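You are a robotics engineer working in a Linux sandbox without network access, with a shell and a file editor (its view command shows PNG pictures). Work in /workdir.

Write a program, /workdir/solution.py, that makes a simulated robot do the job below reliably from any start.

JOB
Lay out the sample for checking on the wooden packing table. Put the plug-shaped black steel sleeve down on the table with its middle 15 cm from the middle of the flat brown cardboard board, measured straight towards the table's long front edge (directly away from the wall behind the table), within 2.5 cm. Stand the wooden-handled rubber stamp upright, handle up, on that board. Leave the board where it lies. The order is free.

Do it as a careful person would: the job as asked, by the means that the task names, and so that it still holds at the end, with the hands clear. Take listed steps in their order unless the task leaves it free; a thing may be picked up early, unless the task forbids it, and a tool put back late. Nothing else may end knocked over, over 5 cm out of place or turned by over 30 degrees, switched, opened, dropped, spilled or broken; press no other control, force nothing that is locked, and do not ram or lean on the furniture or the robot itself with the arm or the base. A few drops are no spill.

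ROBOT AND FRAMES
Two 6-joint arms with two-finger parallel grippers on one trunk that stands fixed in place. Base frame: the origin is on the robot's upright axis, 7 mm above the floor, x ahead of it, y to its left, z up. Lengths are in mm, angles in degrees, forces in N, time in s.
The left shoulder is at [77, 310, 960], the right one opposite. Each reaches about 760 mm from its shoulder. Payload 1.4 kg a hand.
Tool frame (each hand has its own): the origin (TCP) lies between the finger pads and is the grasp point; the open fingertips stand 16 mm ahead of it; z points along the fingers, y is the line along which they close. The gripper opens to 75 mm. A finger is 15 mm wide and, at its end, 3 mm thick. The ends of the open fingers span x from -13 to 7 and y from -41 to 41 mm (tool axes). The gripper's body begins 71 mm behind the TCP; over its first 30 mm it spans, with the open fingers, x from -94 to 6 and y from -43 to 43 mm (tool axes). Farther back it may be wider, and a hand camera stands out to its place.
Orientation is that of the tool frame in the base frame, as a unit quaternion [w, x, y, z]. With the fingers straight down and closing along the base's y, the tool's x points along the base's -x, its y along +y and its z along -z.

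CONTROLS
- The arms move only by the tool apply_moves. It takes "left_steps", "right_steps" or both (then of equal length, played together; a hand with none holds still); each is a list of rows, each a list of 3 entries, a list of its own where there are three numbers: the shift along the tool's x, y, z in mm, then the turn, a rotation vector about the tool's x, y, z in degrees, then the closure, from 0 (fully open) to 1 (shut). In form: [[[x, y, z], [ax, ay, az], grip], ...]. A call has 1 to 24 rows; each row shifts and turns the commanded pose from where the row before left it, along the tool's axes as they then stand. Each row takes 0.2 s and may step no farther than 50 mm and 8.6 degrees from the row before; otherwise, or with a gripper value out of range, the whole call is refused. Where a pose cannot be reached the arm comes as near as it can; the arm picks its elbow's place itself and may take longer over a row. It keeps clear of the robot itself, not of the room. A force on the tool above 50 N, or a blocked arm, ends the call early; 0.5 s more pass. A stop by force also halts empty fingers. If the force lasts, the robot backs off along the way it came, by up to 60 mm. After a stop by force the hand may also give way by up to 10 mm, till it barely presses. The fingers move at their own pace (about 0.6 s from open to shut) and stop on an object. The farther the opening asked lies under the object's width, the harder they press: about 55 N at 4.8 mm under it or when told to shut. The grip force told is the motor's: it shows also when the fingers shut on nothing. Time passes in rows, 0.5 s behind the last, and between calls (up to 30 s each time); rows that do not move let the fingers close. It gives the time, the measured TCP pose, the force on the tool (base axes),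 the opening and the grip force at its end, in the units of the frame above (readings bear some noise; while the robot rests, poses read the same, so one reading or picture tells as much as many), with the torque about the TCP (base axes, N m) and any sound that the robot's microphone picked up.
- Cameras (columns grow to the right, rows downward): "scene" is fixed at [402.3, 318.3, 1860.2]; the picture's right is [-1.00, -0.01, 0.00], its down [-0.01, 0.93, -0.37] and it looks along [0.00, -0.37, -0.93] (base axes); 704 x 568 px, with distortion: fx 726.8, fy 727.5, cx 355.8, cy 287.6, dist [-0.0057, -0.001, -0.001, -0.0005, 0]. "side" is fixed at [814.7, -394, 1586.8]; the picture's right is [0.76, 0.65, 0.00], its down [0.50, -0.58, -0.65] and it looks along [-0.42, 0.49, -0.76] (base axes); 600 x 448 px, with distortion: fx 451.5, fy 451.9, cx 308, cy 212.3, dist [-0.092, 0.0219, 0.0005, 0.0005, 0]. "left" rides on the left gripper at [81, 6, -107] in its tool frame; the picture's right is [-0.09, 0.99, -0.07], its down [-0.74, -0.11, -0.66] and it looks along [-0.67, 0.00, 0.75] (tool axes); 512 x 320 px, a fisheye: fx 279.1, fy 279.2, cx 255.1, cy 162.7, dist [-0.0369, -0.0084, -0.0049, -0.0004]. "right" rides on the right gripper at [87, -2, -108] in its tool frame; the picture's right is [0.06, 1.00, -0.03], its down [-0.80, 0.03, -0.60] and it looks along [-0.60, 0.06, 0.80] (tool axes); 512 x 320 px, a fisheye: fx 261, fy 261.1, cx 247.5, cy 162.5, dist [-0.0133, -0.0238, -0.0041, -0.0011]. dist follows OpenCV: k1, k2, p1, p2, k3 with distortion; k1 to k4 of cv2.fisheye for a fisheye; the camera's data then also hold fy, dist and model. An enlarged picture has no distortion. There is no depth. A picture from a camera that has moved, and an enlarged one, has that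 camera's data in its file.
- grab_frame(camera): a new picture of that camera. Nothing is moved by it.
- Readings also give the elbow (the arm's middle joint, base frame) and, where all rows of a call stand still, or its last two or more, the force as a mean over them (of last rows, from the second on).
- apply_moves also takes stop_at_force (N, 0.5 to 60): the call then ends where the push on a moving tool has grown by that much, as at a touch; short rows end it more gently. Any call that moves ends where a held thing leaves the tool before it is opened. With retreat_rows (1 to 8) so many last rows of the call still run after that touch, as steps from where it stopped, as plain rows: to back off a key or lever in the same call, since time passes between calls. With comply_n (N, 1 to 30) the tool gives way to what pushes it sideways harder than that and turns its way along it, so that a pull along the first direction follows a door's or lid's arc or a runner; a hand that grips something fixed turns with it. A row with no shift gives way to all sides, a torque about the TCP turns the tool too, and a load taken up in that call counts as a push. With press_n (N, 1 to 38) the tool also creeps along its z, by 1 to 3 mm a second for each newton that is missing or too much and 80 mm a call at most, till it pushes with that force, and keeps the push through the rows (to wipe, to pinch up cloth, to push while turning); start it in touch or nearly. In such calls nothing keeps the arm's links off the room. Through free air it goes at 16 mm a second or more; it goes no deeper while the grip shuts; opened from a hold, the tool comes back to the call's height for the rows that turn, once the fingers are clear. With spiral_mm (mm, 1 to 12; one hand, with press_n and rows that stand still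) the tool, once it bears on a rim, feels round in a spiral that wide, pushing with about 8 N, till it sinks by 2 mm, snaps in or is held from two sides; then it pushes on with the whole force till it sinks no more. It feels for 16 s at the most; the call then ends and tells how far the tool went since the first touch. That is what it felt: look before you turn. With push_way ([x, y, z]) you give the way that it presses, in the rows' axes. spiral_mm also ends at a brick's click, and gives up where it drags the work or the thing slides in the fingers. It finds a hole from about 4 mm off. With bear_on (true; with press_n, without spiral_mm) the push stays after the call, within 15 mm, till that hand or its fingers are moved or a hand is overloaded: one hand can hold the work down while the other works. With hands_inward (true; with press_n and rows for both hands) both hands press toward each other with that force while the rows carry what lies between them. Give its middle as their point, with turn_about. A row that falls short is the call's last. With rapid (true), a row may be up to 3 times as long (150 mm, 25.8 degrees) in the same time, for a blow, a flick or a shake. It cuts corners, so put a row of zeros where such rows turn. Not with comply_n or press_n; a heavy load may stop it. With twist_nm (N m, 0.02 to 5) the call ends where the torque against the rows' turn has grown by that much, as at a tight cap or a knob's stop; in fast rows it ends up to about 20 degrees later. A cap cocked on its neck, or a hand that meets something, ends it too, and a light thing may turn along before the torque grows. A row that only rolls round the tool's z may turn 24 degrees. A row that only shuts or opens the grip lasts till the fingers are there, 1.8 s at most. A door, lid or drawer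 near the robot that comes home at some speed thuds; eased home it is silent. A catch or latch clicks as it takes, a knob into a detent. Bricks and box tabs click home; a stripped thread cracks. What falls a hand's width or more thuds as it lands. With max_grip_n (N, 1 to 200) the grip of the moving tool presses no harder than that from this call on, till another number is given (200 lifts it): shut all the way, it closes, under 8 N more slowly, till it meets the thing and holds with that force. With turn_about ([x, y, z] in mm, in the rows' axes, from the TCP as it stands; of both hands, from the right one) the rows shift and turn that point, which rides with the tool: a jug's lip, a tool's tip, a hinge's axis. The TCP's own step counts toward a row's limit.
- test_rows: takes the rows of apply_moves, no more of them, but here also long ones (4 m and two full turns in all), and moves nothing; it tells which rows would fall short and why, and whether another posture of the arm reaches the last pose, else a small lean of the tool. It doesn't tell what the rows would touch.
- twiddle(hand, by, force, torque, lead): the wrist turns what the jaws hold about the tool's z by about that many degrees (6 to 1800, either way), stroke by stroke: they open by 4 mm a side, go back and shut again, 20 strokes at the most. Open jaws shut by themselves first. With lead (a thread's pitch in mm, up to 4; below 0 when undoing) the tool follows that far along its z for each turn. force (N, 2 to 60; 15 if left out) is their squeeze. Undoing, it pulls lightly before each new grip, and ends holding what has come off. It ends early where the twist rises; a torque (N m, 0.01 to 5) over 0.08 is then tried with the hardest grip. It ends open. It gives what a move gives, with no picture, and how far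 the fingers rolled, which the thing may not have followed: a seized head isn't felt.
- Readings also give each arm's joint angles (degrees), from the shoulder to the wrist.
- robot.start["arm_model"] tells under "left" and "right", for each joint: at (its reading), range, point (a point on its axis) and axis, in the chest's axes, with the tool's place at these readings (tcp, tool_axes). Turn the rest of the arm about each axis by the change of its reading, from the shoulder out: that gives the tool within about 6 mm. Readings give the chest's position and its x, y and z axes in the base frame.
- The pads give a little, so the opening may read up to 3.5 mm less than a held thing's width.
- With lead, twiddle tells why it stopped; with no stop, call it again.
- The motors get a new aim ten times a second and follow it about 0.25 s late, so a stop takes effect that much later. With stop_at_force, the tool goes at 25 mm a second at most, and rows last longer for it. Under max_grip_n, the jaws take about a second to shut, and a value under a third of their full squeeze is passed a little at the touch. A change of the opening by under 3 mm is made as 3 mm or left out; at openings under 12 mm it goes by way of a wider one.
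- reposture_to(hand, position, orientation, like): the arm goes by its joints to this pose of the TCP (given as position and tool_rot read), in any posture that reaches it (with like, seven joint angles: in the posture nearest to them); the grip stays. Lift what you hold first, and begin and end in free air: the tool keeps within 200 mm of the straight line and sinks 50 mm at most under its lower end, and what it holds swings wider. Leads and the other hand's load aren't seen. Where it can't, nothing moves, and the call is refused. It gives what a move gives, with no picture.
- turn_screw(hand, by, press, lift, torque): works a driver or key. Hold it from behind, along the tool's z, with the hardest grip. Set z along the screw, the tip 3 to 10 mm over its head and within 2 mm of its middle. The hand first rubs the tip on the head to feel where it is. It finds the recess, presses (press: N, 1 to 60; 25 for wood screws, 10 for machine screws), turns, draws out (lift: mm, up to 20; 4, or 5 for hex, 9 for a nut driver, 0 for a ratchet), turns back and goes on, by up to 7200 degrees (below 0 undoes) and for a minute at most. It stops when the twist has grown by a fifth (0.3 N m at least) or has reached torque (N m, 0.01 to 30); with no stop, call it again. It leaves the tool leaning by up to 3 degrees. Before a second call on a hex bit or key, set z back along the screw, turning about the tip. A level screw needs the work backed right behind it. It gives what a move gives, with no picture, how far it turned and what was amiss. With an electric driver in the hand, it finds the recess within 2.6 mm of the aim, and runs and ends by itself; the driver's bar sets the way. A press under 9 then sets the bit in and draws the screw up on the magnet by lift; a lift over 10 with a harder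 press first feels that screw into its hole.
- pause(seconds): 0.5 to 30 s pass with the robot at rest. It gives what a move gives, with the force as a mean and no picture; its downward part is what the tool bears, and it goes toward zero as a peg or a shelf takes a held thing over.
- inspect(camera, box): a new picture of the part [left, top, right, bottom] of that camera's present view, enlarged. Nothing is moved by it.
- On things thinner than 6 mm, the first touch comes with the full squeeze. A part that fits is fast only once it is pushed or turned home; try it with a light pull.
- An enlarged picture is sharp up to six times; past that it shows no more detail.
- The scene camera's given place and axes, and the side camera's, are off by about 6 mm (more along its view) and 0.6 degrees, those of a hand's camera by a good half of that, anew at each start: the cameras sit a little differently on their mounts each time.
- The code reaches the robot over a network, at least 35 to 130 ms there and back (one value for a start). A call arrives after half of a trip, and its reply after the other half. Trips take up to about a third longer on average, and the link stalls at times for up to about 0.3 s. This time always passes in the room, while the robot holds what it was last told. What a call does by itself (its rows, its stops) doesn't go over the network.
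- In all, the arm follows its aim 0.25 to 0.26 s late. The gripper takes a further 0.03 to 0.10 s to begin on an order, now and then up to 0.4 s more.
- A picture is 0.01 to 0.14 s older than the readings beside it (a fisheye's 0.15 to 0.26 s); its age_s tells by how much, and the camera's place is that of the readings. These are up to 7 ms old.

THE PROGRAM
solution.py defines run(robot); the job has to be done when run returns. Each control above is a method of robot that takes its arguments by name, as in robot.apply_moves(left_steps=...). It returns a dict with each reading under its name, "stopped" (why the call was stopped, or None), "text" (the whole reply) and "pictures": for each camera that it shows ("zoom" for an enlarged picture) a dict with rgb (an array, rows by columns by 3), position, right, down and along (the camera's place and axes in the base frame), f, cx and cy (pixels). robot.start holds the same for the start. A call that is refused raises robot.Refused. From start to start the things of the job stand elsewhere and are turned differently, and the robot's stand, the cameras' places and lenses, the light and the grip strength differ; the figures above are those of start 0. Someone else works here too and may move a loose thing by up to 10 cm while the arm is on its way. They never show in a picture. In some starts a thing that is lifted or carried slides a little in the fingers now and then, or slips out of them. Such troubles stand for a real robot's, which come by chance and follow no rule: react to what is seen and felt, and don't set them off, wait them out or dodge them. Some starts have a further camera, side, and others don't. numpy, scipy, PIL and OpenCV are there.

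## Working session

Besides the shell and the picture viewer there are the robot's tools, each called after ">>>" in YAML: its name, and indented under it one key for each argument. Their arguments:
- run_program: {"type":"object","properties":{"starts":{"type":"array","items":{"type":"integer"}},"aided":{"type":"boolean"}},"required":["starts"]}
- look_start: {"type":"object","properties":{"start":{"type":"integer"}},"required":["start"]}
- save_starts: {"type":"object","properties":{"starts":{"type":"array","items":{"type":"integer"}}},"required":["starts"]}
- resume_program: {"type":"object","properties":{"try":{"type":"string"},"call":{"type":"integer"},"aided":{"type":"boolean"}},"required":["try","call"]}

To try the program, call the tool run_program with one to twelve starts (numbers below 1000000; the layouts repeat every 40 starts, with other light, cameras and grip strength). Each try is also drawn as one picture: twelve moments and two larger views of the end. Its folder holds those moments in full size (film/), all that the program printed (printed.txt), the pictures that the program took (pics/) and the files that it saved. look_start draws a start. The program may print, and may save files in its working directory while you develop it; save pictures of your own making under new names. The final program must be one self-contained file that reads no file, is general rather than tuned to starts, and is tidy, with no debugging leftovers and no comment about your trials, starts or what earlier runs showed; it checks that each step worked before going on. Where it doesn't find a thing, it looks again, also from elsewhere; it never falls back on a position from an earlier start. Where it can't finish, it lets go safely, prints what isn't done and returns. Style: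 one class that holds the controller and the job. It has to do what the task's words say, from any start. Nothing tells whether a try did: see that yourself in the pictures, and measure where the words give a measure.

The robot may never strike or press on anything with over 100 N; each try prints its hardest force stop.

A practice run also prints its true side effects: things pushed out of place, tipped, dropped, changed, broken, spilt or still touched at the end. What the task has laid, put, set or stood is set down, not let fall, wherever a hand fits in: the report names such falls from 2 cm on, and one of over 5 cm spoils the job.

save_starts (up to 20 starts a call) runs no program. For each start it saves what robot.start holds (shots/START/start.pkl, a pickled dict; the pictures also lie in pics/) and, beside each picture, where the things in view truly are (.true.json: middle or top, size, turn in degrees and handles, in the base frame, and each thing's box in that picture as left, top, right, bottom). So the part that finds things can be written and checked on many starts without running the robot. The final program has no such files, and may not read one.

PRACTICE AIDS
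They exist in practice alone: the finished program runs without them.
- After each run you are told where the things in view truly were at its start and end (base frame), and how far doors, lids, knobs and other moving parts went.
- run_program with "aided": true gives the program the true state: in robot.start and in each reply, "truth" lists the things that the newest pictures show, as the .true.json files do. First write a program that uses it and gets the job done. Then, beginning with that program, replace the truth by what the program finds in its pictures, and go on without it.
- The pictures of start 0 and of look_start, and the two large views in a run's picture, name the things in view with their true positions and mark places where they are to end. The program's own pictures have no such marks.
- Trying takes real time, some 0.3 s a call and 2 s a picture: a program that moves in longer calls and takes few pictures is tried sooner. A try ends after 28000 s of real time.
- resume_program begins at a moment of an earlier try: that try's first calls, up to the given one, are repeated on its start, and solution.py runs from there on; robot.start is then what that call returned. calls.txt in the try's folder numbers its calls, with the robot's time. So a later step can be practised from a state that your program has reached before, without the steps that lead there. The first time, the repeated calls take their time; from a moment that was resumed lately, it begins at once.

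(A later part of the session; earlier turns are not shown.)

View /tmp/o.png

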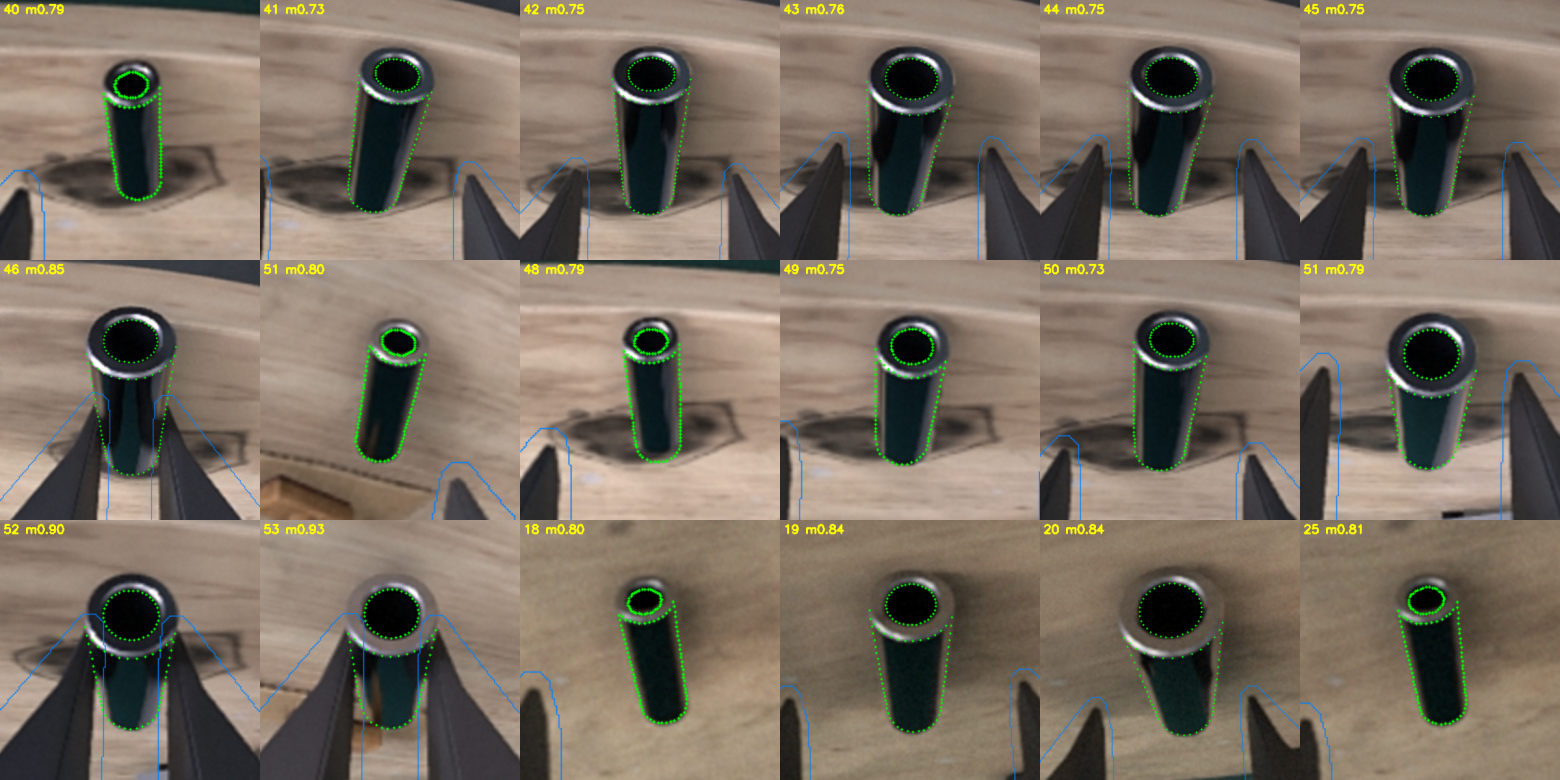

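View /tmp/o1.png

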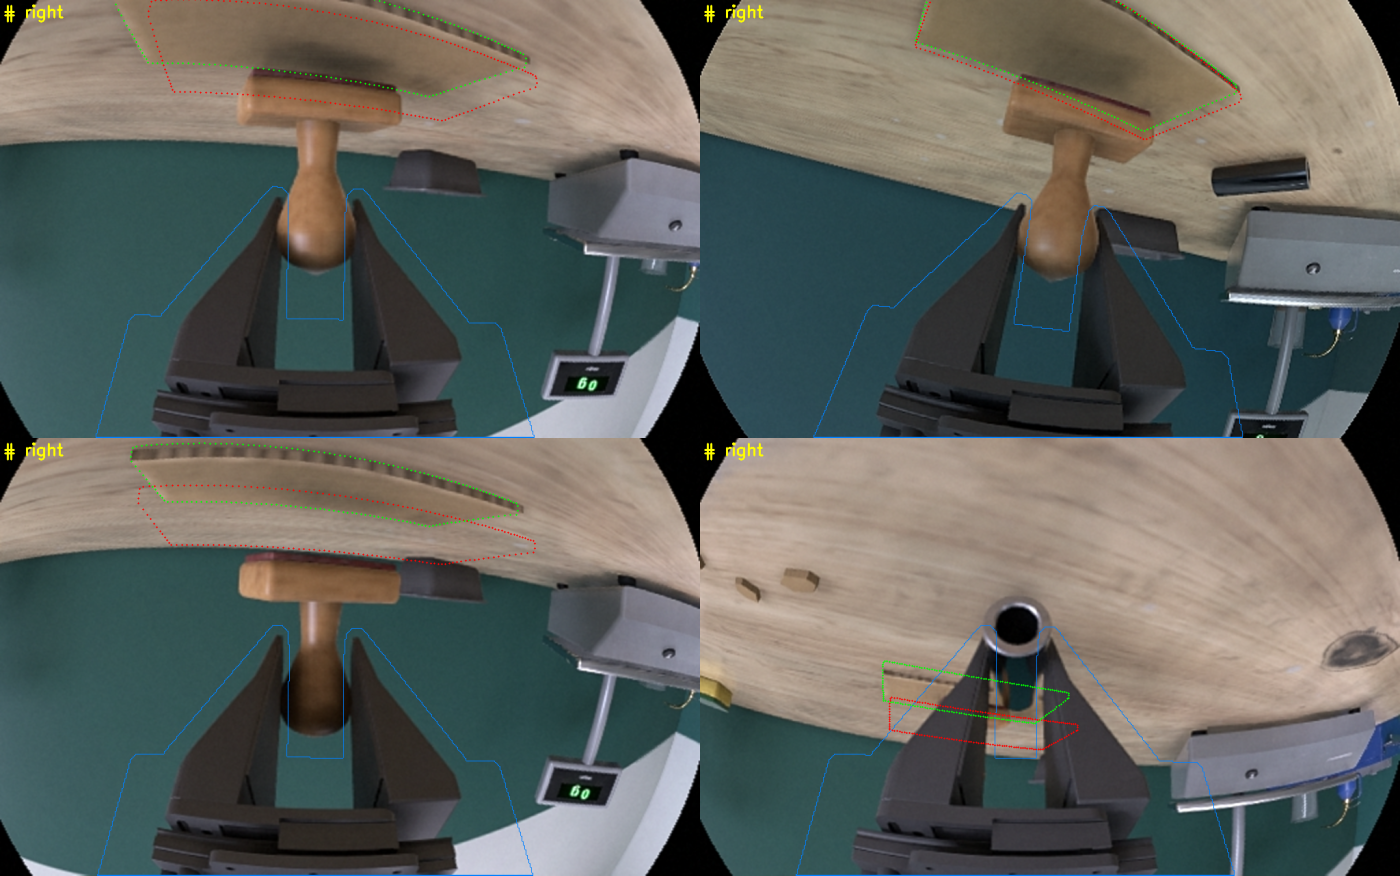

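```bash
cd /workdir/dev && cat p1_head.py && cat p2_vision.py
```

```text
"""Stand the rubber stamp on the cardboard board and lay the steel sleeve 15 cm in front of it.

Things are found by fitting their outlines to the pictures. A fixed camera gives the layout, the
hand's camera guides each grasp, and a thing is let go only when the table is felt to bear it.
Lengths are in mm; angles are in radians unless a name or a comment says degrees.
"""
from functools import lru_cache
from types import SimpleNamespace

import cv2
import numpy as np
from scipy import ndimage
from scipy.optimize import least_squares
from scipy.spatial.transform import Rotation

UP = np.array([0.0, 0.0, 1.0])


# ---------------------------------------------------------------- geometry

def unit(v):
    v = np.asarray(v, float)
    return v / (np.linalg.norm(v, axis=-1, keepdims=True) + 1e-12)


def norm(v):
    return np.linalg.norm(v, axis=-1)


def turn(vector):
    """The rotation matrix of a rotation vector."""
    return cv2.Rodrigues(np.asarray(vector, float))[0]


def turn_vector(matrix):
    return Rotation.from_matrix(matrix).as_rotvec()


def heading(v):
    return np.arctan2(v[1], v[0])


def wrap(angle):
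    return (angle + np.pi) % (2 * np.pi) - np.pi


def changed(record, **fields):
    return SimpleNamespace(**{**vars(record), **fields})


def ring(radius, z, count=20):
    a = np.linspace(0, 2 * np.pi, count, endpoint=False)
    return np.c_[radius * np.cos(a), radius * np.sin(a), np.full(count, float(z))]


def lathe(*profile):
    """Points on a body of revolution about z, from (radius, height) pairs."""
    return np.vstack([ring(radius, z) for radius, z in profile])


def block(length, width, bottom, top, bevel=0.0):
    """The corners of a box with bevelled edges."""
    half = np.array([length, width, top - bottom]) / 2
    signs = np.array([[x, y, z] for x in (-1, 1) for y in (-1, 1) for z in (-1, 1)])
    corners = [signs * (half - bevel * (1 - axis)) for axis in np.eye(3)]
    return np.vstack(corners) + UP * (top + bottom) / 2


def laid_down(points, middle, height, slope=0.0):
    """Tips an upright body over, so that its axis runs along x and rises by slope."""
    return (points - UP * middle) @ turn([0, np.pi / 2 - slope, 0]).T + UP * height


# ---------------------------------------------------------------- the things

# Nominal shapes, as convex parts over an origin on the table. Their scale is measured.
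TABLE_HEIGHT = 885.0
BOARD_SIZE = np.array([150.0, 75.0, 5.0])
KNOB = np.array([0.0, 0.0, 61.5])
STAMP_PARTS = [block(62, 29, 2.5, 17.2, 2), lathe((8.5, 17), (7.1, 34.5)),
               lathe((7.1, 34.5), (15.7, 59.5), (15.6, 64.5), (13.6, 69.5), (9.3, 73.8), (0, 78))]
BORE_RADIUS = 7.0


def fallen_stamp(spin, height, slope):
    """The stamp lying on its knob and on one side of its block."""
    parts = [laid_down(part @ turn(UP * spin).T, 39, height, slope) for part in STAMP_PARTS]
    return SimpleNamespace(kind="stamp", parts=parts, grip=laid_down(KNOB, 39, height, slope),
                           width=31.5, period=2 * np.pi, slope=slope)


SHAPES = {
    "board": SimpleNamespace(kind="board", parts=[block(*BOARD_SIZE[:2], 0, BOARD_SIZE[2])],
                             grip=UP * BOARD_SIZE[2], period=np.pi),
    "sleeve": SimpleNamespace(kind="sleeve", parts=[laid_down(lathe((12, 0), (12, 80)), 40, 12)],
                              grip=UP * 12, width=24, period=np.pi),
    "stamp": SimpleNamespace(kind="stamp", parts=STAMP_PARTS, grip=KNOB, width=31.5, period=np.pi),
    "stamp on its side": fallen_stamp(np.pi / 2, 15.2, 0.02),
    "stamp on its end": fallen_stamp(0.0, 22.5, -0.3),
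}
KINDS = ("board", "stamp", "sleeve")


def make_thing(shape, position, yaw=0.0, scale=1.0):
    return SimpleNamespace(shape=shape, kind=SHAPES[shape].kind, pos=np.array(position, float),
                           rot=turn(UP * yaw), scale=scale, match=0.0)


def placed(thing, points):
    """Points of a thing's shape, in the base frame."""
    return thing.pos + thing.scale * np.asarray(points) @ thing.rot.T


def placed_parts(thing):
    return [placed(thing, part) for part in SHAPES[thing.shape].parts]


def grip_point(thing):
    return placed(thing, SHAPES[thing.shape].grip)


# ---------------------------------------------------------------- cameras

def make_view(picture):
    """A picture with its camera. Its tone is log brightness, log red/green and log green/blue."""
    rgb = cv2.GaussianBlur(np.asarray(picture["rgb"], np.float32), (0, 0), 0.65)
    red, green, blue = np.moveaxis(np.log(rgb + 4), 2, 0)
    return SimpleNamespace(
        tone=np.dstack([(red + green + blue) / 3, red - green, green - blue]),
        hidden=np.zeros(red.shape, bool), size=np.array(red.shape[::-1]),
        pos=np.array(picture["position"], float),
        axes=np.array([picture["right"], picture["down"], picture["along"]], float).T,
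        focal=np.array([picture["f"], picture.get("fy", picture["f"])], float),
        centre=np.array([picture["cx"], picture["cy"]], float),
        dist=np.array(picture.get("dist", np.zeros(5)), float),
        fisheye=picture.get("model") == "fisheye")


def project(view, points):
    x, y, z = ((np.atleast_2d(points) - view.pos) @ view.axes).T
    if view.fisheye:
        r = np.hypot(x, y) + 1e-9
        a = np.minimum(np.arctan2(r, z), 1.4)
        gain = a * np.polyval([*view.dist[::-1], 1], a * a) / r
        return np.c_[x * gain, y * gain] * view.focal + view.centre
    k1, k2, p1, p2, k3 = view.dist
    x, y = np.clip([x, y] / np.maximum(z, 1), -1.5, 1.5)
    r2 = x * x + y * y
    gain = 1 + r2 * (k1 + r2 * (k2 + r2 * k3)) + 2 * (p1 * y + p2 * x)
    return np.c_[x * gain + p2 * r2, y * gain + p1 * r2] * view.focal + view.centre


def on_level(view, pixels, z):
    """Where the rays of these pixels meet the level z; very far off if they don't."""
    flat = ((np.atleast_2d(pixels) - view.centre) / view.focal).reshape(-1, 1, 2)
    undistort = cv2.fisheye.undistortPoints if view.fisheye else cv2.undistortPoints
    flat = undistort(flat, np.eye(3), view.dist)[:, 0]
    rays = np.c_[flat, np.ones(len(flat))] @ view.axes.T
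    return view.pos + rays * ((z - view.pos[2]) / np.minimum(rays[:, 2], -1e-3))[:, None]


def pixels_per_mm(view, point):
    return view.focal[0] / norm(point - view.pos)


def in_picture(view, pixels, margin=1):
    return np.all((pixels >= margin) & (pixels <= view.size - 1 - margin), axis=-1)


def sample(image, pixels):
    grid = np.asarray(pixels, np.float32)
    return cv2.remap(np.asarray(image, np.float32), grid.reshape(len(grid), -1, 2), None,
                     cv2.INTER_LINEAR, borderMode=cv2.BORDER_REPLICATE)


def visible(view, pixels):
    return in_picture(view, pixels) & (sample(view.hidden, pixels)[:, 0] < 0.01)


# ---------------------------------------------------------------- the table

def wood_mask(view):
    """The largest patch of warm, bright colour."""
    tone = cv2.GaussianBlur(view.tone, (0, 0), 1.0)
    warmth = tone[..., 1] + tone[..., 2] + 0.15 * tone[..., 0]
    warm = (warmth > np.percentile(warmth[~view.hidden], 88) - 0.23) & ~view.hidden
    warm &= tone[..., 0] > np.median(tone[..., 0][warm]) - 0.7
    labels, count = ndimage.label(ndimage.binary_opening(warm, iterations=2))
    return labels == 1 + np.argmax(np.bincount(labels.ravel(), minlength=count + 2)[1:])


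def front_edge(view, wood, z):
    """The table's longest edge that faces the robot: a point on it and its outward direction."""
    contours = cv2.findContours(wood.astype(np.uint8), cv2.RETR_EXTERNAL, cv2.CHAIN_APPROX_NONE)[0]
    if not contours:
        return None
    rim = max(contours, key=len)[:, 0]
    rim = rim[in_picture(view, rim, 4)]
    if len(rim) < 100:
        return None
    points = on_level(view, rim, z)
    inner = on_level(view, np.argwhere(wood)[::97, ::-1], z)
    best, longest = None, 12
    for a, b in zip(points[::5], np.roll(points, 60, axis=0)[::5]):
        out = unit(np.cross(b - a, UP))
        for tolerance in (8, 5, 4):
            near = points[np.abs((points - a) @ out) < tolerance]
            if len(near) < 3:
                break
            a = near.mean(axis=0)
            out = np.r_[np.linalg.eigh(np.cov(near[:, :2].T))[1][:, 0], 0]
        out = -out * np.sign(a @ out)
        length = len(np.unique(near @ np.cross(out, UP) // 20))
        if length > longest and np.mean((inner - a) @ out > 10) < 0.03:
            best, longest = SimpleNamespace(point=a, out=out), length
    return best


# ---------------------------------------------------------------- finding things

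def likeness(kind, tint, density):
    """Each pixel's look: 0 like the table, 1 like the thing. tint is its tone less the table's."""
    light, red, yellow = np.moveaxis(tint, -1, 0)
    if kind == "sleeve":
        glint = 2 * int(4.5 * density + 0.5) + 1
        disc = cv2.getStructuringElement(cv2.MORPH_ELLIPSE, (glint, glint))
        like = (1 - np.exp(cv2.morphologyEx(light, cv2.MORPH_OPEN, disc))) / 0.55 - 0.35
    elif kind == "stamp":
        like = np.minimum.reduce([(red + 0.3 * yellow) / 0.22, 3 * (light + 1.7), 6 * (yellow + 0.25)])
    else:
        like = (0.5 * red + yellow - 0.15 * np.maximum(light, -0.3)) / 0.18
        like = np.minimum.reduce([like, 4 * (light + 1.1), 12 * (red + 0.09), 8 * (0.4 - red),
                                  6 * (0.65 - yellow)])
    return np.clip(like, -0.7, 1.7).astype(np.float32)


def decided(like):
    """The likeness pushed towards 0 or 1."""
    return 0.5 + 0.5 * np.tanh((like - 0.53) / 0.22)


def likeness_near(view, thing, edge):
    """The likeness, judged against the colour of the table round the thing."""
    radii = (95, 110, 125) if thing.kind == "board" else (55, 75, 95, 115)
    around = thing.pos + np.vstack([ring(radius, 0, 60) for radius in radii])
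    pixels = project(view, around[(around - edge.point) @ edge.out < -15])
    pixels = pixels[visible(view, pixels)] if len(pixels) else pixels
    if len(pixels) < 8:
        return np.zeros(view.hidden.shape, np.float32)
    tones = sample(view.tone, pixels)[:, 0]
    tones = tones[tones[:, 0] > np.percentile(tones[:, 0], 75) - 0.35]
    return likeness(thing.kind, view.tone - np.median(tones, axis=0), pixels_per_mm(view, thing.pos))


def convex_rim(view, part):
    """The numbers of the corners that bound a convex part in this view, in their order."""
    local = (part - view.pos) @ view.axes
    flat = local[:, :2] / np.maximum(local[:, 2:], 5)
    return cv2.convexHull(flat.astype(np.float32), returnPoints=False).ravel()


def polygons(view, parts):
    """The outlines of convex parts in the picture, bent as the lens bends them."""
    shares = np.arange(5)[:, None] / 5
    rims = [part[convex_rim(view, part), None] for part in parts]
    return [project(view, (rim + shares * (np.roll(rim, -1, axis=0) - rim)).reshape(-1, 3))
            for rim in rims]


def silhouette(outlines, corner, size):
    """The outlines, filled in a window of the picture."""
    mask = np.zeros((size[1], size[0]), np.uint8)
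    for pixels in outlines:
        cv2.fillPoly(mask, [np.round((pixels - corner) * 8).astype(np.int32)], 1, shift=3)
    return mask


def covered_by(view, parts):
    """The pixels that the parts hide, with a margin."""
    return ndimage.binary_dilation(silhouette(polygons(view, parts), 0, view.size), iterations=4)


def stencil(view, thing, margin):
    """The thing's silhouette in a window just round it, and that window's corner."""
    outlines = polygons(view, placed_parts(thing))
    pixels = np.vstack(outlines)
    corner = np.floor(pixels.min(axis=0)).astype(int) - margin
    size = np.ceil(pixels.max(axis=0)).astype(int) + margin + 1 - corner
    return silhouette(outlines, corner, size), corner


def slide(view, like, thing, reach):
    """Shifts the silhouette, by up to reach, to where it stands out most from its surroundings.

    Gives that contrast, from 0 to 1, and the shift in pixels.
    """
    density = pixels_per_mm(view, thing.pos)
    band, span = max(3, int(6 * density)), int(reach * density)
    inside, corner = stencil(view, thing, band)
    outside = cv2.dilate(inside, np.ones((2 * band + 1,) * 2, np.uint8)) - inside
    kernel = (inside / max(inside.sum(), 1) - outside / max(outside.sum(), 1)).astype(np.float32)
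    shift, size = np.c_[np.eye(2), span - corner], np.add(inside.shape[::-1], 2 * span).tolist()
    unseen = cv2.warpAffine(view.hidden.view(np.uint8), shift, size, borderValue=1)
    window = np.where(unseen, 0.25, decided(cv2.warpAffine(like, shift, size))).astype(np.float32)
    _, contrast, _, at = cv2.minMaxLoc(cv2.matchTemplate(window, kernel, cv2.TM_CCORR))
    return contrast, np.array(at) - span


def outline(view, thing):
    """The shape's points on its outline in this view, their outward directions and their roles."""
    mask, corner = stencil(view, thing, 4)
    spacing = max(1.5, 2 * pixels_per_mm(view, thing.pos))
    points, normals = [], []
    for part in SHAPES[thing.shape].parts:
        hull = convex_rim(view, placed(thing, part))
        corners = part[np.r_[hull, hull[0]]]
        along = np.r_[0, np.cumsum(norm(np.diff(project(view, placed(thing, corners)), axis=0)))]
        at = np.arange(spacing / 2, along[-1] - 0.1, spacing)
        here, onward = (np.array([np.interp(at + d, along, column) for column in corners.T]).T
                        for d in (0, 0.1))
        sides = project(view, placed(thing, onward)) - project(view, placed(thing, here))
        points.append(here)
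        normals.append(unit(sides[:, ::-1] * [1, -1]))
    points, normals = np.vstack(points), np.vstack(normals)
    outer = sample(mask, project(view, placed(thing, points)) + 2 * normals - corner)[:, 0] < 0.3
    if thing.kind == "sleeve":
        return sleeve_outline(view, thing, points[outer], normals[outer])
    return points[outer], normals[outer], np.full(outer.sum(), "rim")


def sleeve_outline(view, thing, points, normals):
    """The sleeve's flanks and end face mirror the table; its bore and the end's glint are clear."""
    roles = np.where(np.abs(points[:, 0]) < 39.5, "flank", "rim")
    eye = unit((view.pos - grip_point(thing)) @ thing.rot)
    if abs(eye[0]) < 0.45:
        return points, normals, roles
    end = np.array([40 * np.sign(eye[0]), 0, 12])
    circle = ring(1, 0, 36)[:, ::-1]
    arc = circle[circle @ unit(eye * [0, 1, 1]) > 0.5]
    marks = end + np.vstack([BORE_RADIUS * circle, 12 * arc])
    brighter = np.vstack([circle, -arc]) / 10
    pixels, across, along = (project(view, placed(thing, marks + d))
                             for d in (0, brighter, np.cross(brighter, [1, 0, 0])))
    outwards = unit((along - pixels)[:, ::-1] * [1, -1])
    outwards *= np.sign(np.sum(outwards * (across - pixels), axis=1, keepdims=True))
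    keep = np.abs(points[:, 0] - end[0]) > 0.5
    return (np.vstack([points[keep], marks]), np.vstack([normals[keep], outwards]),
            np.r_[roles[keep], np.full(len(marks), "mark")])


def rim_profiles(view, like, pixels, normals, roles, span):
    """Two signs of the thing's outline, from -span to span times each normal.

    One is a sharp edge there. The other is that the thing's colour ends there.
    """
    def peaks(slope, least):
        return slope ** 2 / (ndimage.maximum_filter1d(slope, 5) ** 2 + least ** 2)

    depth = 4
    steps = np.arange(-span - depth, span + depth + 1)
    along = normals[:, None, ::-1] * [1, -1]
    lines = [pixels[:, None] + normals[:, None] * steps[:, None] + d * along for d in (-1.2, 0, 1.2)]
    tone, like = (np.mean([sample(image, line) for line in lines], axis=0)
                  for image in (view.tone, like))
    light = np.exp(tone[..., 0] - np.percentile(tone[..., 0], 85, axis=1, keepdims=True))
    slopes = np.gradient(tone, axis=1)
    sharp = np.hypot(norm(slopes * [0, 3, 2]) * light, np.gradient(light, axis=1))
    drop = ndimage.correlate1d(like, np.sign(np.arange(depth, -depth - 1, -1)) / depth)
    edges = np.clip(0.3 + 1.6 * drop, 0, 1) * peaks(sharp, 0.03)
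    inner, outer = np.percentile(like[:, :span + depth], 60), like[:, -5:].mean(axis=1, keepdims=True)
    votes = np.tanh((4 * like - 2 * (inner + outer)) / np.maximum(inner - outer, 0.3))
    votes *= np.clip((inner - outer) / 0.7, 0, 1)
    marks = roles == "mark"
    edges[marks], votes[marks] = peaks(np.maximum(slopes[..., 0], 0), 0.1)[marks], 0
    return edges[:, depth:-depth], (np.cumsum(votes, axis=1) - votes / 2)[:, depth:-depth]


def fit_outline(view, like, thing, leeway):
    """Draws the thing's outline onto its rim in the picture, by a narrowing random search.

    leeway is how far its place (3), turn (3) and scale (1) may be expected to change; an eighth
    unknown is how much thinner shiny flanks look. The result's match is about the share of the
    outline that lies on an edge.
    """
    def varied(x):
        d = x[:7] * leeway
        return changed(thing, pos=thing.pos + d[:3], rot=turn(d[3:6]) @ thing.rot,
                       scale=thing.scale * np.exp(d[6]))

    random, x = np.random.default_rng(0), np.zeros(8)
    density = pixels_per_mm(view, thing.pos)
    stride = max(1.0, 0.75 * density)
    for reach in np.maximum([3, 2, 1.5], np.array([6, 3, 1.5]) * density / stride):
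        points, normals, roles = outline(view, varied(x))
        pixels = project(view, placed(varied(x), points))
        seen = visible(view, pixels)
        if seen.sum() < max(12, 0.4 * len(seen)):
            return changed(thing, match=0.0)
        points, normals, roles, pixels = points[seen], normals[seen], roles[seen], pixels[seen]
        span = int(3 * reach) + 2
        edges, covered = rim_profiles(view, like, pixels, stride * normals, roles, span)
        moved = [project(view, placed(varied(x + d), points)) - pixels for d in np.eye(8) / 100]
        rates = np.sum(moved * normals, axis=2) * 100 / stride
        flanks = (roles == "flank") * density / stride
        step = np.zeros(8)
        spread = np.linalg.inv(np.eye(8) + 3 * rates @ rates.T / len(points) / reach ** 2)
        for blur in np.geomspace(reach / 2.5, 0.3, 12):
            steps = step + random.normal(size=(500, 8)) @ np.linalg.cholesky(spread).T
            offsets = steps @ rates - 1.8 * (1 + np.tanh((x + steps)[:, 7:])) * flanks
            at = np.dstack(np.broadcast_arrays(span + offsets, np.arange(len(points))))
            merit = sample(ndimage.gaussian_filter1d(edges, blur) + 0.1 * covered, at).mean(axis=1)
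            best = np.argsort(0.006 * norm(x + steps) ** 2 - merit)[:60]
            spread = (steps[best] - step).T @ (steps[best] - step) / len(best)
            step = steps[best].mean(axis=0)
        x = x + step
    return changed(varied(x), match=float(sample(edges, at[best[0]]).mean()))


def track(view, expected, edge, reach):
    """Fits a thing of known size, seen from near by, within reach of where it is expected."""
    like = likeness_near(view, expected, edge)
    point = grip_point(expected)
    across = np.linalg.svd([point - view.pos])[2][1:]
    rates = project(view, point + across) - project(view, point)
    shift = np.linalg.solve(rates.T, slide(view, like, expected, reach)[1]) @ across
    return fit_outline(view, like, changed(expected, pos=expected.pos + shift),
                       np.array([14, 14, 14, 0.06, 0.06, 0.1, 0]))


def best_posture(view, like, kind, position, scale, reach):
    """For each way a thing can rest, its best place and yaw near position; the clearest first."""
    found = []
    for name, shape in SHAPES.items():
        if shape.kind != kind:
            continue
        guesses = [make_thing(name, position, yaw, scale)
                   for yaw in np.arange(0, shape.period, np.pi / 14)]
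        results = [slide(view, like, guess, reach) for guess in guesses]
        best = int(np.argmax([contrast for contrast, _ in results]))
        contrast, shift = results[best]
        spot = on_level(view, project(view, position) + shift, position[2])[0]
        found.append(changed(guesses[best], pos=spot, match=contrast))
    return sorted(found, key=lambda thing: -thing.match)


def candidates(view, wood, edge, kind, scale):
    """The places on the table that look most like the thing."""
    z = edge.point[2]
    tone = np.where(wood[..., None], view.tone, np.median(view.tone[wood], axis=0))
    small = cv2.resize(tone, None, fx=1 / 12, fy=1 / 12, interpolation=cv2.INTER_AREA)
    table = cv2.resize(ndimage.median_filter(small, (17, 17, 1)), tuple(view.size.tolist()))
    density = view.focal[0] / (view.pos[2] - z)
    like = likeness(kind, view.tone - table, density)
    top = np.zeros(wood.shape, np.uint8)
    cv2.fillConvexPoly(top, cv2.convexHull(cv2.findNonZero(wood.astype(np.uint8))), 1)
    view = changed(view, hidden=view.hidden | (top == 0))
    marks = np.where(view.hidden, 0.25, decided(like)).astype(np.float32)
    if kind != "board":
        marks = cv2.morphologyEx(marks, cv2.MORPH_TOPHAT, np.ones((int(55 * density),) * 2, np.uint8))
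    blur = (25 if kind == "board" else 12) * density
    blobs = cv2.GaussianBlur(marks, (0, 0), blur) - cv2.GaussianBlur(marks, (0, 0), 3 * blur)
    peaks = np.argwhere((blobs == ndimage.maximum_filter(blobs, int(3 * blur))) & (blobs > 0.12))
    found = []
    for peak in sorted(peaks, key=lambda at: -blobs[tuple(at)])[:8]:
        spot = on_level(view, peak[::-1], z)[0]
        if norm(spot[:2]) < 1500 and (spot - edge.point) @ edge.out < 40:
            found.append(best_posture(view, like, kind, spot, scale, 45)[0])
    return sorted((thing for thing in found if thing.match > 0.25), key=lambda thing: -thing.match)


def measure(view, guess, edge):
    """Fits a thing that rests on the table near the guess; None if it isn't there."""
    like = likeness_near(view, guess, edge)
    fits = []
    for start in best_posture(view, like, guess.kind, guess.pos, guess.scale, 40):
        thing = fit_outline(view, like, start, np.array([10, 10, 0, 0, 0, 0.2, 0.08]))
        contrast = slide(view, like, thing, 0)[0]
        if thing.match > 0.3 and contrast > 0.35 and abs(np.log(thing.scale / guess.scale)) < 0.2:
            fits.append(changed(thing, match=(thing.match + contrast) / 2))
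    return max(fits, key=lambda thing: thing.match, default=None)
```

```bash
cd /workdir/dev && cat p3_arm.py && cat p5_debug.py && cat build.sh lg.sh
```

```text
# ---------------------------------------------------------------- the arms

FULL_GAP = 75.0
HAND_LENS = np.array([85.0, 0.0, -108.0])


def attitude(azimuth, pitch):
    """The tool's axes with the fingers leaning by pitch towards azimuth and closing level."""
    return turn(UP * azimuth) @ turn([0, -pitch, 0]) @ np.diag([-1.0, 1.0, -1.0])


def read_pose(reply, name):
    w, x, y, z = reply[name + "_tool_rot"]
    return np.array(reply[name + "_position"], float), Rotation.from_quat([x, y, z, w]).as_matrix()


def make_arm(start, name):
    """An arm's joints in the base frame, what it was last told and what is learnt about it."""
    model = start["arm_model"][name]
    chest, origin = np.array(start["chest axes"]), np.array(start["chest position"])
    joints = [i for i, axis in enumerate(model["axis"]) if np.any(axis)]
    return SimpleNamespace(
        name=name, joints=joints, zero=np.radians(model["at"])[joints],
        limits=np.radians(model["range"])[joints].T,
        points=(model["point"] @ chest + origin)[joints], axes=unit(model["axis"] @ chest)[joints],
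        tcp=model["tcp"] @ chest + origin,
        tool=Rotation.from_matrix((model["tool_axes"] @ chest).T).as_matrix(),
        aim=read_pose(start, name), gap=FULL_GAP, holding=None, parked=False, adrift=False,
        lens_shift=None, offset=np.zeros(3))


def forward(arm, angles):
    """The tool's pose at these joint angles, and each joint's place and axis."""
    rot, shift, points, axes = np.eye(3), np.zeros(3), [], []
    for point, axis, angle in zip(arm.points, arm.axes, angles - arm.zero):
        points.append(rot @ point + shift)
        axes.append(rot @ axis)
        rot = rot @ turn(axis * angle)
        shift = points[-1] - rot @ point
    return (rot @ arm.tcp + shift, rot @ arm.tool), np.array(points), np.array(axes)


def bearing(arm, point):
    return heading(point - arm.points[0])


def inverse(arm, pose):
    """Joint angles that reach the pose a little inside their limits, or None."""
    low, high = arm.limits + np.radians([[2, 2, 22, 2, 8, 3], [-2, -2, -2, -1, -8, -3]])
    if norm(pose[0] - arm.points[1]) > 780:
        return None
    angles = np.r_[bearing(arm, pose[0]) * arm.axes[0, 2], np.radians([10, 100, 40, 90, 0])]
    for _ in range(25):
        (pos, rot), points, axes = forward(arm, angles)
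        error = np.r_[pose[0] - pos, 200 * cv2.Rodrigues(pose[1] @ rot.T)[0].ravel()]
        if norm(error) < 0.3:
            return angles
        jacobian = np.vstack([np.cross(axes, pos - points).T, 200 * axes.T])
        step = np.linalg.solve(jacobian.T @ jacobian + 30 * np.eye(6), jacobian.T @ error)
        angles = np.clip(angles + step * min(1, 0.5 / np.abs(step).max()), low, high)
    return None


def slack(arm, angles):
    """How much farther the arm could stretch."""
    shoulder, elbow, wrist = forward(arm, angles)[1][1:4]
    return norm(elbow - shoulder) + norm(wrist - elbow) - norm(wrist - shoulder)


def outward(arm, point):
    return unit((point - arm.points[0]) * [1, 1, 0])


def within_reach(arm, pose):
    """The pose, drawn in towards the arm as far as it has to be."""
    for distance in range(0, 31, 3):
        nearer = shifted(pose, -distance * outward(arm, pose[0]))
        if inverse(arm, nearer) is not None:
            return nearer
    raise RuntimeError(f"the {arm.name} arm can't reach")


def shifted(pose, shift):
    return pose[0] + shift, pose[1]


def backed(pose, distance):
    """The pose drawn back along the fingers."""
    return shifted(pose, -distance * pose[1][:, 2])


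def straight(start, end, step):
    """Poses at most step apart on the straight way from start to end."""
    twist = turn_vector(end[1] @ start[1].T)
    count = int(max(norm(end[0] - start[0]) / step, np.degrees(norm(twist)) / min(7, step / 3))) + 1
    return [(start[0] + share * (end[0] - start[0]), turn(share * twist) @ start[1])
            for share in np.arange(1, count + 1) / count]


def hand_parts(gap):
    """The fingers, the gripper's body, the wrist and the camera, as convex parts in tool axes."""
    finger = np.array([[7, 0, 16], [-6, 0, 16], [7, 4, 16], [16, 0, -62], [-55, 0, -45],
                       [-8, 36, -38], [-18, 44, -55], [-50, 44, -55]]) + [0, gap / 2, 0]
    return [finger, finger * [1, -1, 1], block(108, 96, -101, -58) + [-40, 0, 0],
            lathe((34, -200), (34, -101)) + [-44, 0, 0], block(30, 30, -132, -102) + [92, 0, 0]]


@lru_cache
def hand_points(gap):
    """Points spread over the hand, for judging its distance from things."""
    corners = [np.unique(part, axis=0)[::1 + len(part) // 30] for part in hand_parts(gap)]
    between = [(part[:, None] + part[None]).reshape(-1, 3) / 2 for part in corners[:3]]
    return np.unique(np.vstack(corners + between), axis=0)


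def lowest_tip(pose):
    return pose[0][2] + 16 * pose[1][2, 2] - 6.5 * abs(pose[1][2, 0])


def distance_from(thing, points):
    """The least distance of the points from the boxes round the thing's parts."""
    local = (points - thing.pos) @ thing.rot / thing.scale
    gaps = [np.maximum(part.min(axis=0) - local, local - part.max(axis=0))
            for part in SHAPES[thing.shape].parts]
    return min(np.min(norm(np.maximum(gap, 0)) + np.minimum(gap.max(axis=1), 0)) for gap in gaps)


def find_lens_shift(view, pose, gap):
    """How far a hand camera truly sits from its given place, judged by the open fingertips."""
    tips = pose[0] + [[5.2, side * (gap / 2 + 2), 16] for side in (-1, 1)] @ pose[1].T
    red = np.exp(view.tone @ [1, 2 / 3, 1 / 3])
    found = []
    for u, v in np.round(project(view, tips)).astype(int):
        patch = red[v - 28:v + 32, u - 30:u + 30]
        dark, bright = np.percentile(patch, [3, 65])
        labels, count = ndimage.label(patch < (dark + bright) / 2)
        if bright < 1.6 * dark or not count:
            return None
        rows, columns = np.nonzero(labels == 1 + np.argmax(np.bincount(labels.ravel())[1:]))
        if rows.min() == 0 or rows.max() < 59 or np.ptp(columns[rows <= rows.min() + 8]) > 16:
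            return None
        found.append([u - 30 + columns[rows <= rows.min() + 1].mean(), v - 28.5 + rows.min()])
    fit = least_squares(lambda d: (project(view, tips - pose[1] @ d) - found).ravel(), np.zeros(3))
    return fit.x if norm(fit.x) < 14 and np.abs(fit.fun).max() < 2 else None




# ---- practice-only logging
import pickle, traceback, time
np.set_printoptions(precision=1, suppress=True, linewidth=200)
NAMES = {'board': 'cardboard offcut', 'stamp': 'rubber stamp', 'sleeve': 'steel sleeve'}
def I(v): return '(' + ' '.join('%.0f' % x for x in np.ravel(v)) + ')'
class Spy:
    def __init__(s, r):
        s.r = r; s.start = r.start; s.Refused = r.Refused; s.T = {}; s.job = None; s.up(r.start); s.last = None; s.n = 0
    def up(s, o):
        for t in o.get('truth') or []:
            p = s.T.get(t['name']); s.T[t['name']] = t
            if p and t['name'] in NAMES.values() and norm(np.subtract(p['centre'], t['centre'])) > 5 and not any(a.holding and NAMES[a.holding.kind] == t['name'] for a in s.job.arms):
                print('  ** moved', t['name'], I(p['centre']), I(t['centre']), 'yaw', p['yaw'], t['yaw'], 'tilt', t['tilt'])
    def __getattr__(s, n):
        def f(**k):
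            o = getattr(s.r, n)(**k); s.n += 1; s.up(o); s.last = o
            if n == 'apply_moves':
                for l in o['text'].split('\n'):
                    if not l.startswith(('left_', 'right_', 't:', 'chest', 'truth')) and 'allow a turn' not in l: print('   !!', l[:250])
            return o
        return f
class Debug(SampleLayout):
    log = []
    def tr(s, k): return s.robot.T.get(NAMES[k])
    def follow(s, arm, poses, gap=None, **o):
        try: super().follow(arm, poses, gap, **o)
        finally:
            who = [f.name for f in traceback.extract_stack() if f.name not in ('follow', 'move', 'run', 'transfer', '<module>')][-2:]
            print('  mv c%d %.0f' % (s.robot.n, s.reading['t']), arm.name[0], '/'.join(who), len(poses), I(arm.aim[0]), 'lag', I(s.pose(arm)[0] - arm.aim[0]), 'F', I(s.reading[arm.name + '_force']), 'g', s.reading[arm.name + '_finger_gap'])
            s.zs.append((s.pose(arm)[0][2], s.pose(arm)[0][2] - arm.aim[0][2]))
    zs = []
    def touch_down(s, arm, *a):
        s.zs = []; p = s.pose(arm)[0]; super().touch_down(arm, *a)
        print(' TOUCH from %.0f' % p[2], 'dz', I(np.array(s.zs)[:, 0] - p[2]), 'lag %.0f' % max(l for _, l in s.zs), 'drift', I((s.pose(arm)[0] - p)[:2]))
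        if arm.holding and s.robot.T:
            s.look(arm.name); q = s.tr(arm.holding.kind); print('  resting', I(q['centre']), 'foot', q['foot_top_z'][0], 'tilt', q['tilt'])
    def look(s, camera, box=None):
        v = super().look(camera, box); p = s.robot.last['pictures']
        s.log.append(dict(pic=list(p.values())[0], pos=v.pos.copy(), hidden=np.packbits(v.hidden), camera=camera, box=box, truth=dict(s.robot.T), reading={k: x for k, x in s.reading.items() if k not in ('pictures', 'truth', 'arm_model')}, table_z=s.table_z, held=[a.holding.kind for a in s.arms if a.holding]))
        return v
    def examine(s, view, guess, edge):
        t = super().examine(view, guess, edge); s.log[-1].update(op='examine', guess=changed(guess), edge=changed(edge), res=t and changed(t))
        print(' %s #%d' % ('check' if s.log[-1]['held'] else 'examine', len(s.log) - 1), view.camera, guess.shape, I(guess.pos), '%.2f' % guess.match, '->', *((t.shape, I(t.pos), 'm%.2f s%.3f' % (t.match, t.scale)) if t else ['None']))
        return t
    def survey(s, *a, **k):
        super().survey(*a, **k)
        T = s.robot.T.get('packing table top'); line = 'SURVEY c%d %s' % (s.robot.n, s.overview.camera)
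        line += ' dz %.0f dout %.1f' % (s.table_z - T['top'][2], np.degrees(wrap(heading(s.edge.out) - np.radians(T['yaw'] - 90)))) if T else ' z %.0f out %.1f' % (s.table_z, np.degrees(heading(s.edge.out)))
        for k in KINDS:
            t = s.things[k]; q = s.tr(k); line += ' | %s %s m%.2f' % (t.shape, I(t.pos[:2] - (q['centre'][:2] if q else 0)), t.match)
        print(line, 'sl.err', I((s.things['sleeve'].pos - s.goal('sleeve'))[:2]), 'st.err', I(((s.things['stamp'].pos - s.things['board'].pos) @ s.things['board'].rot)[:2]))
    def sight(s, arm, expected, *a, **k):
        t = None
        try: t = super().sight(arm, expected, *a, **k); return t
        finally:
            s.log[-1].update(op='sight', guess=changed(expected), edge=changed(s.edge), res=t and changed(t), args=a); q = s.tr(expected.kind); pos, rot = s.pose(arm)
            print(' %s #%d' % ('held' if arm.holding else 'sight', len(s.log) - 1), expected.shape, *(('jump', I(t.pos - expected.pos), 'm%.2f' % t.match, 'up', I(np.degrees(t.rot[:2, 2])), 'tool', I((grip_point(t) - pos) @ rot), *(('err', I(t.pos - (q['centre'][:2] + q['foot_top_z'][:1])), 'foot %.0f tilt %.0f' % (q['foot_top_z'][0] - s.robot.T['packing table top']['top'][2], q['tilt'])) if q else ())) if t else ['FAIL']))
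    def plan(s, thing, *a, **k):
        t0 = time.time(); p = super().plan(thing, *a, **k)
        print('PLAN c%d' % s.robot.n, thing.shape, p and (p.arm.name + ' pitch %.0f az %.0f turn %.0f' % tuple(np.degrees([np.arccos(-p.take[2, 2]), heading(p.take[:, 2]), turn_vector(p.change)[2]])) + ' short %.0f nudge %.0f cost %.0f' % (norm(getattr(p, 'short', [0])), norm(p.nudge), p.cost) + ' lens %s' % p.arm.lens_shift), '%.1fs' % (time.time() - t0)); return p
JOB = Debug
def run(robot):
    spy = Spy(robot); d = spy.job = JOB(spy)
    try: d.run()
    finally:
        if spy.T:
            b, st, sl = (d.tr(k) for k in KINDS); a = np.radians(spy.T['packing table top']['yaw'] - 90)
            print('RESULT t %.0f sleeve err %.0f' % (d.reading['t'], norm(np.subtract(sl['centre'], b['centre'])[:2] - 150 * np.array([np.cos(a), np.sin(a)]))), 'stamp', I((np.subtract(st['centre'], b['centre']) @ turn(UP * np.radians(b['yaw'])))[:2]), 'relyaw', (st['yaw'] - b['yaw'] + 90) % 180 - 90, 'tilt', st['tilt'])
        pickle.dump(d.log, open('log.pkl', 'wb')); print(' ' * 2600 + '.')
#!/bin/bash
# build.sh final | debug [extra.py]
cd /workdir/dev
if [ "$1" = final ]; then cat p1_head.py p2_vision.py p3_arm.py p4_job.py > ../solution.py; else cat p1_head.py p2_vision.py p3_arm.py p4_job.py p5_debug.py $2 > ../solution.py; fi
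python3 -m py_compile ../solution.py && rm -rf ../__pycache__
#!/bin/bash
# lg.sh RUN_START ...   e.g. 7_0
for r in "$@"; do for f in /workdir/runs/$(printf %03d ${r%_*})_start${r#*_}; do echo "== $f"; grep -v '^ examine\|^  mv\|^      ' $f/printed.txt | cut -c1-190; done; done
```

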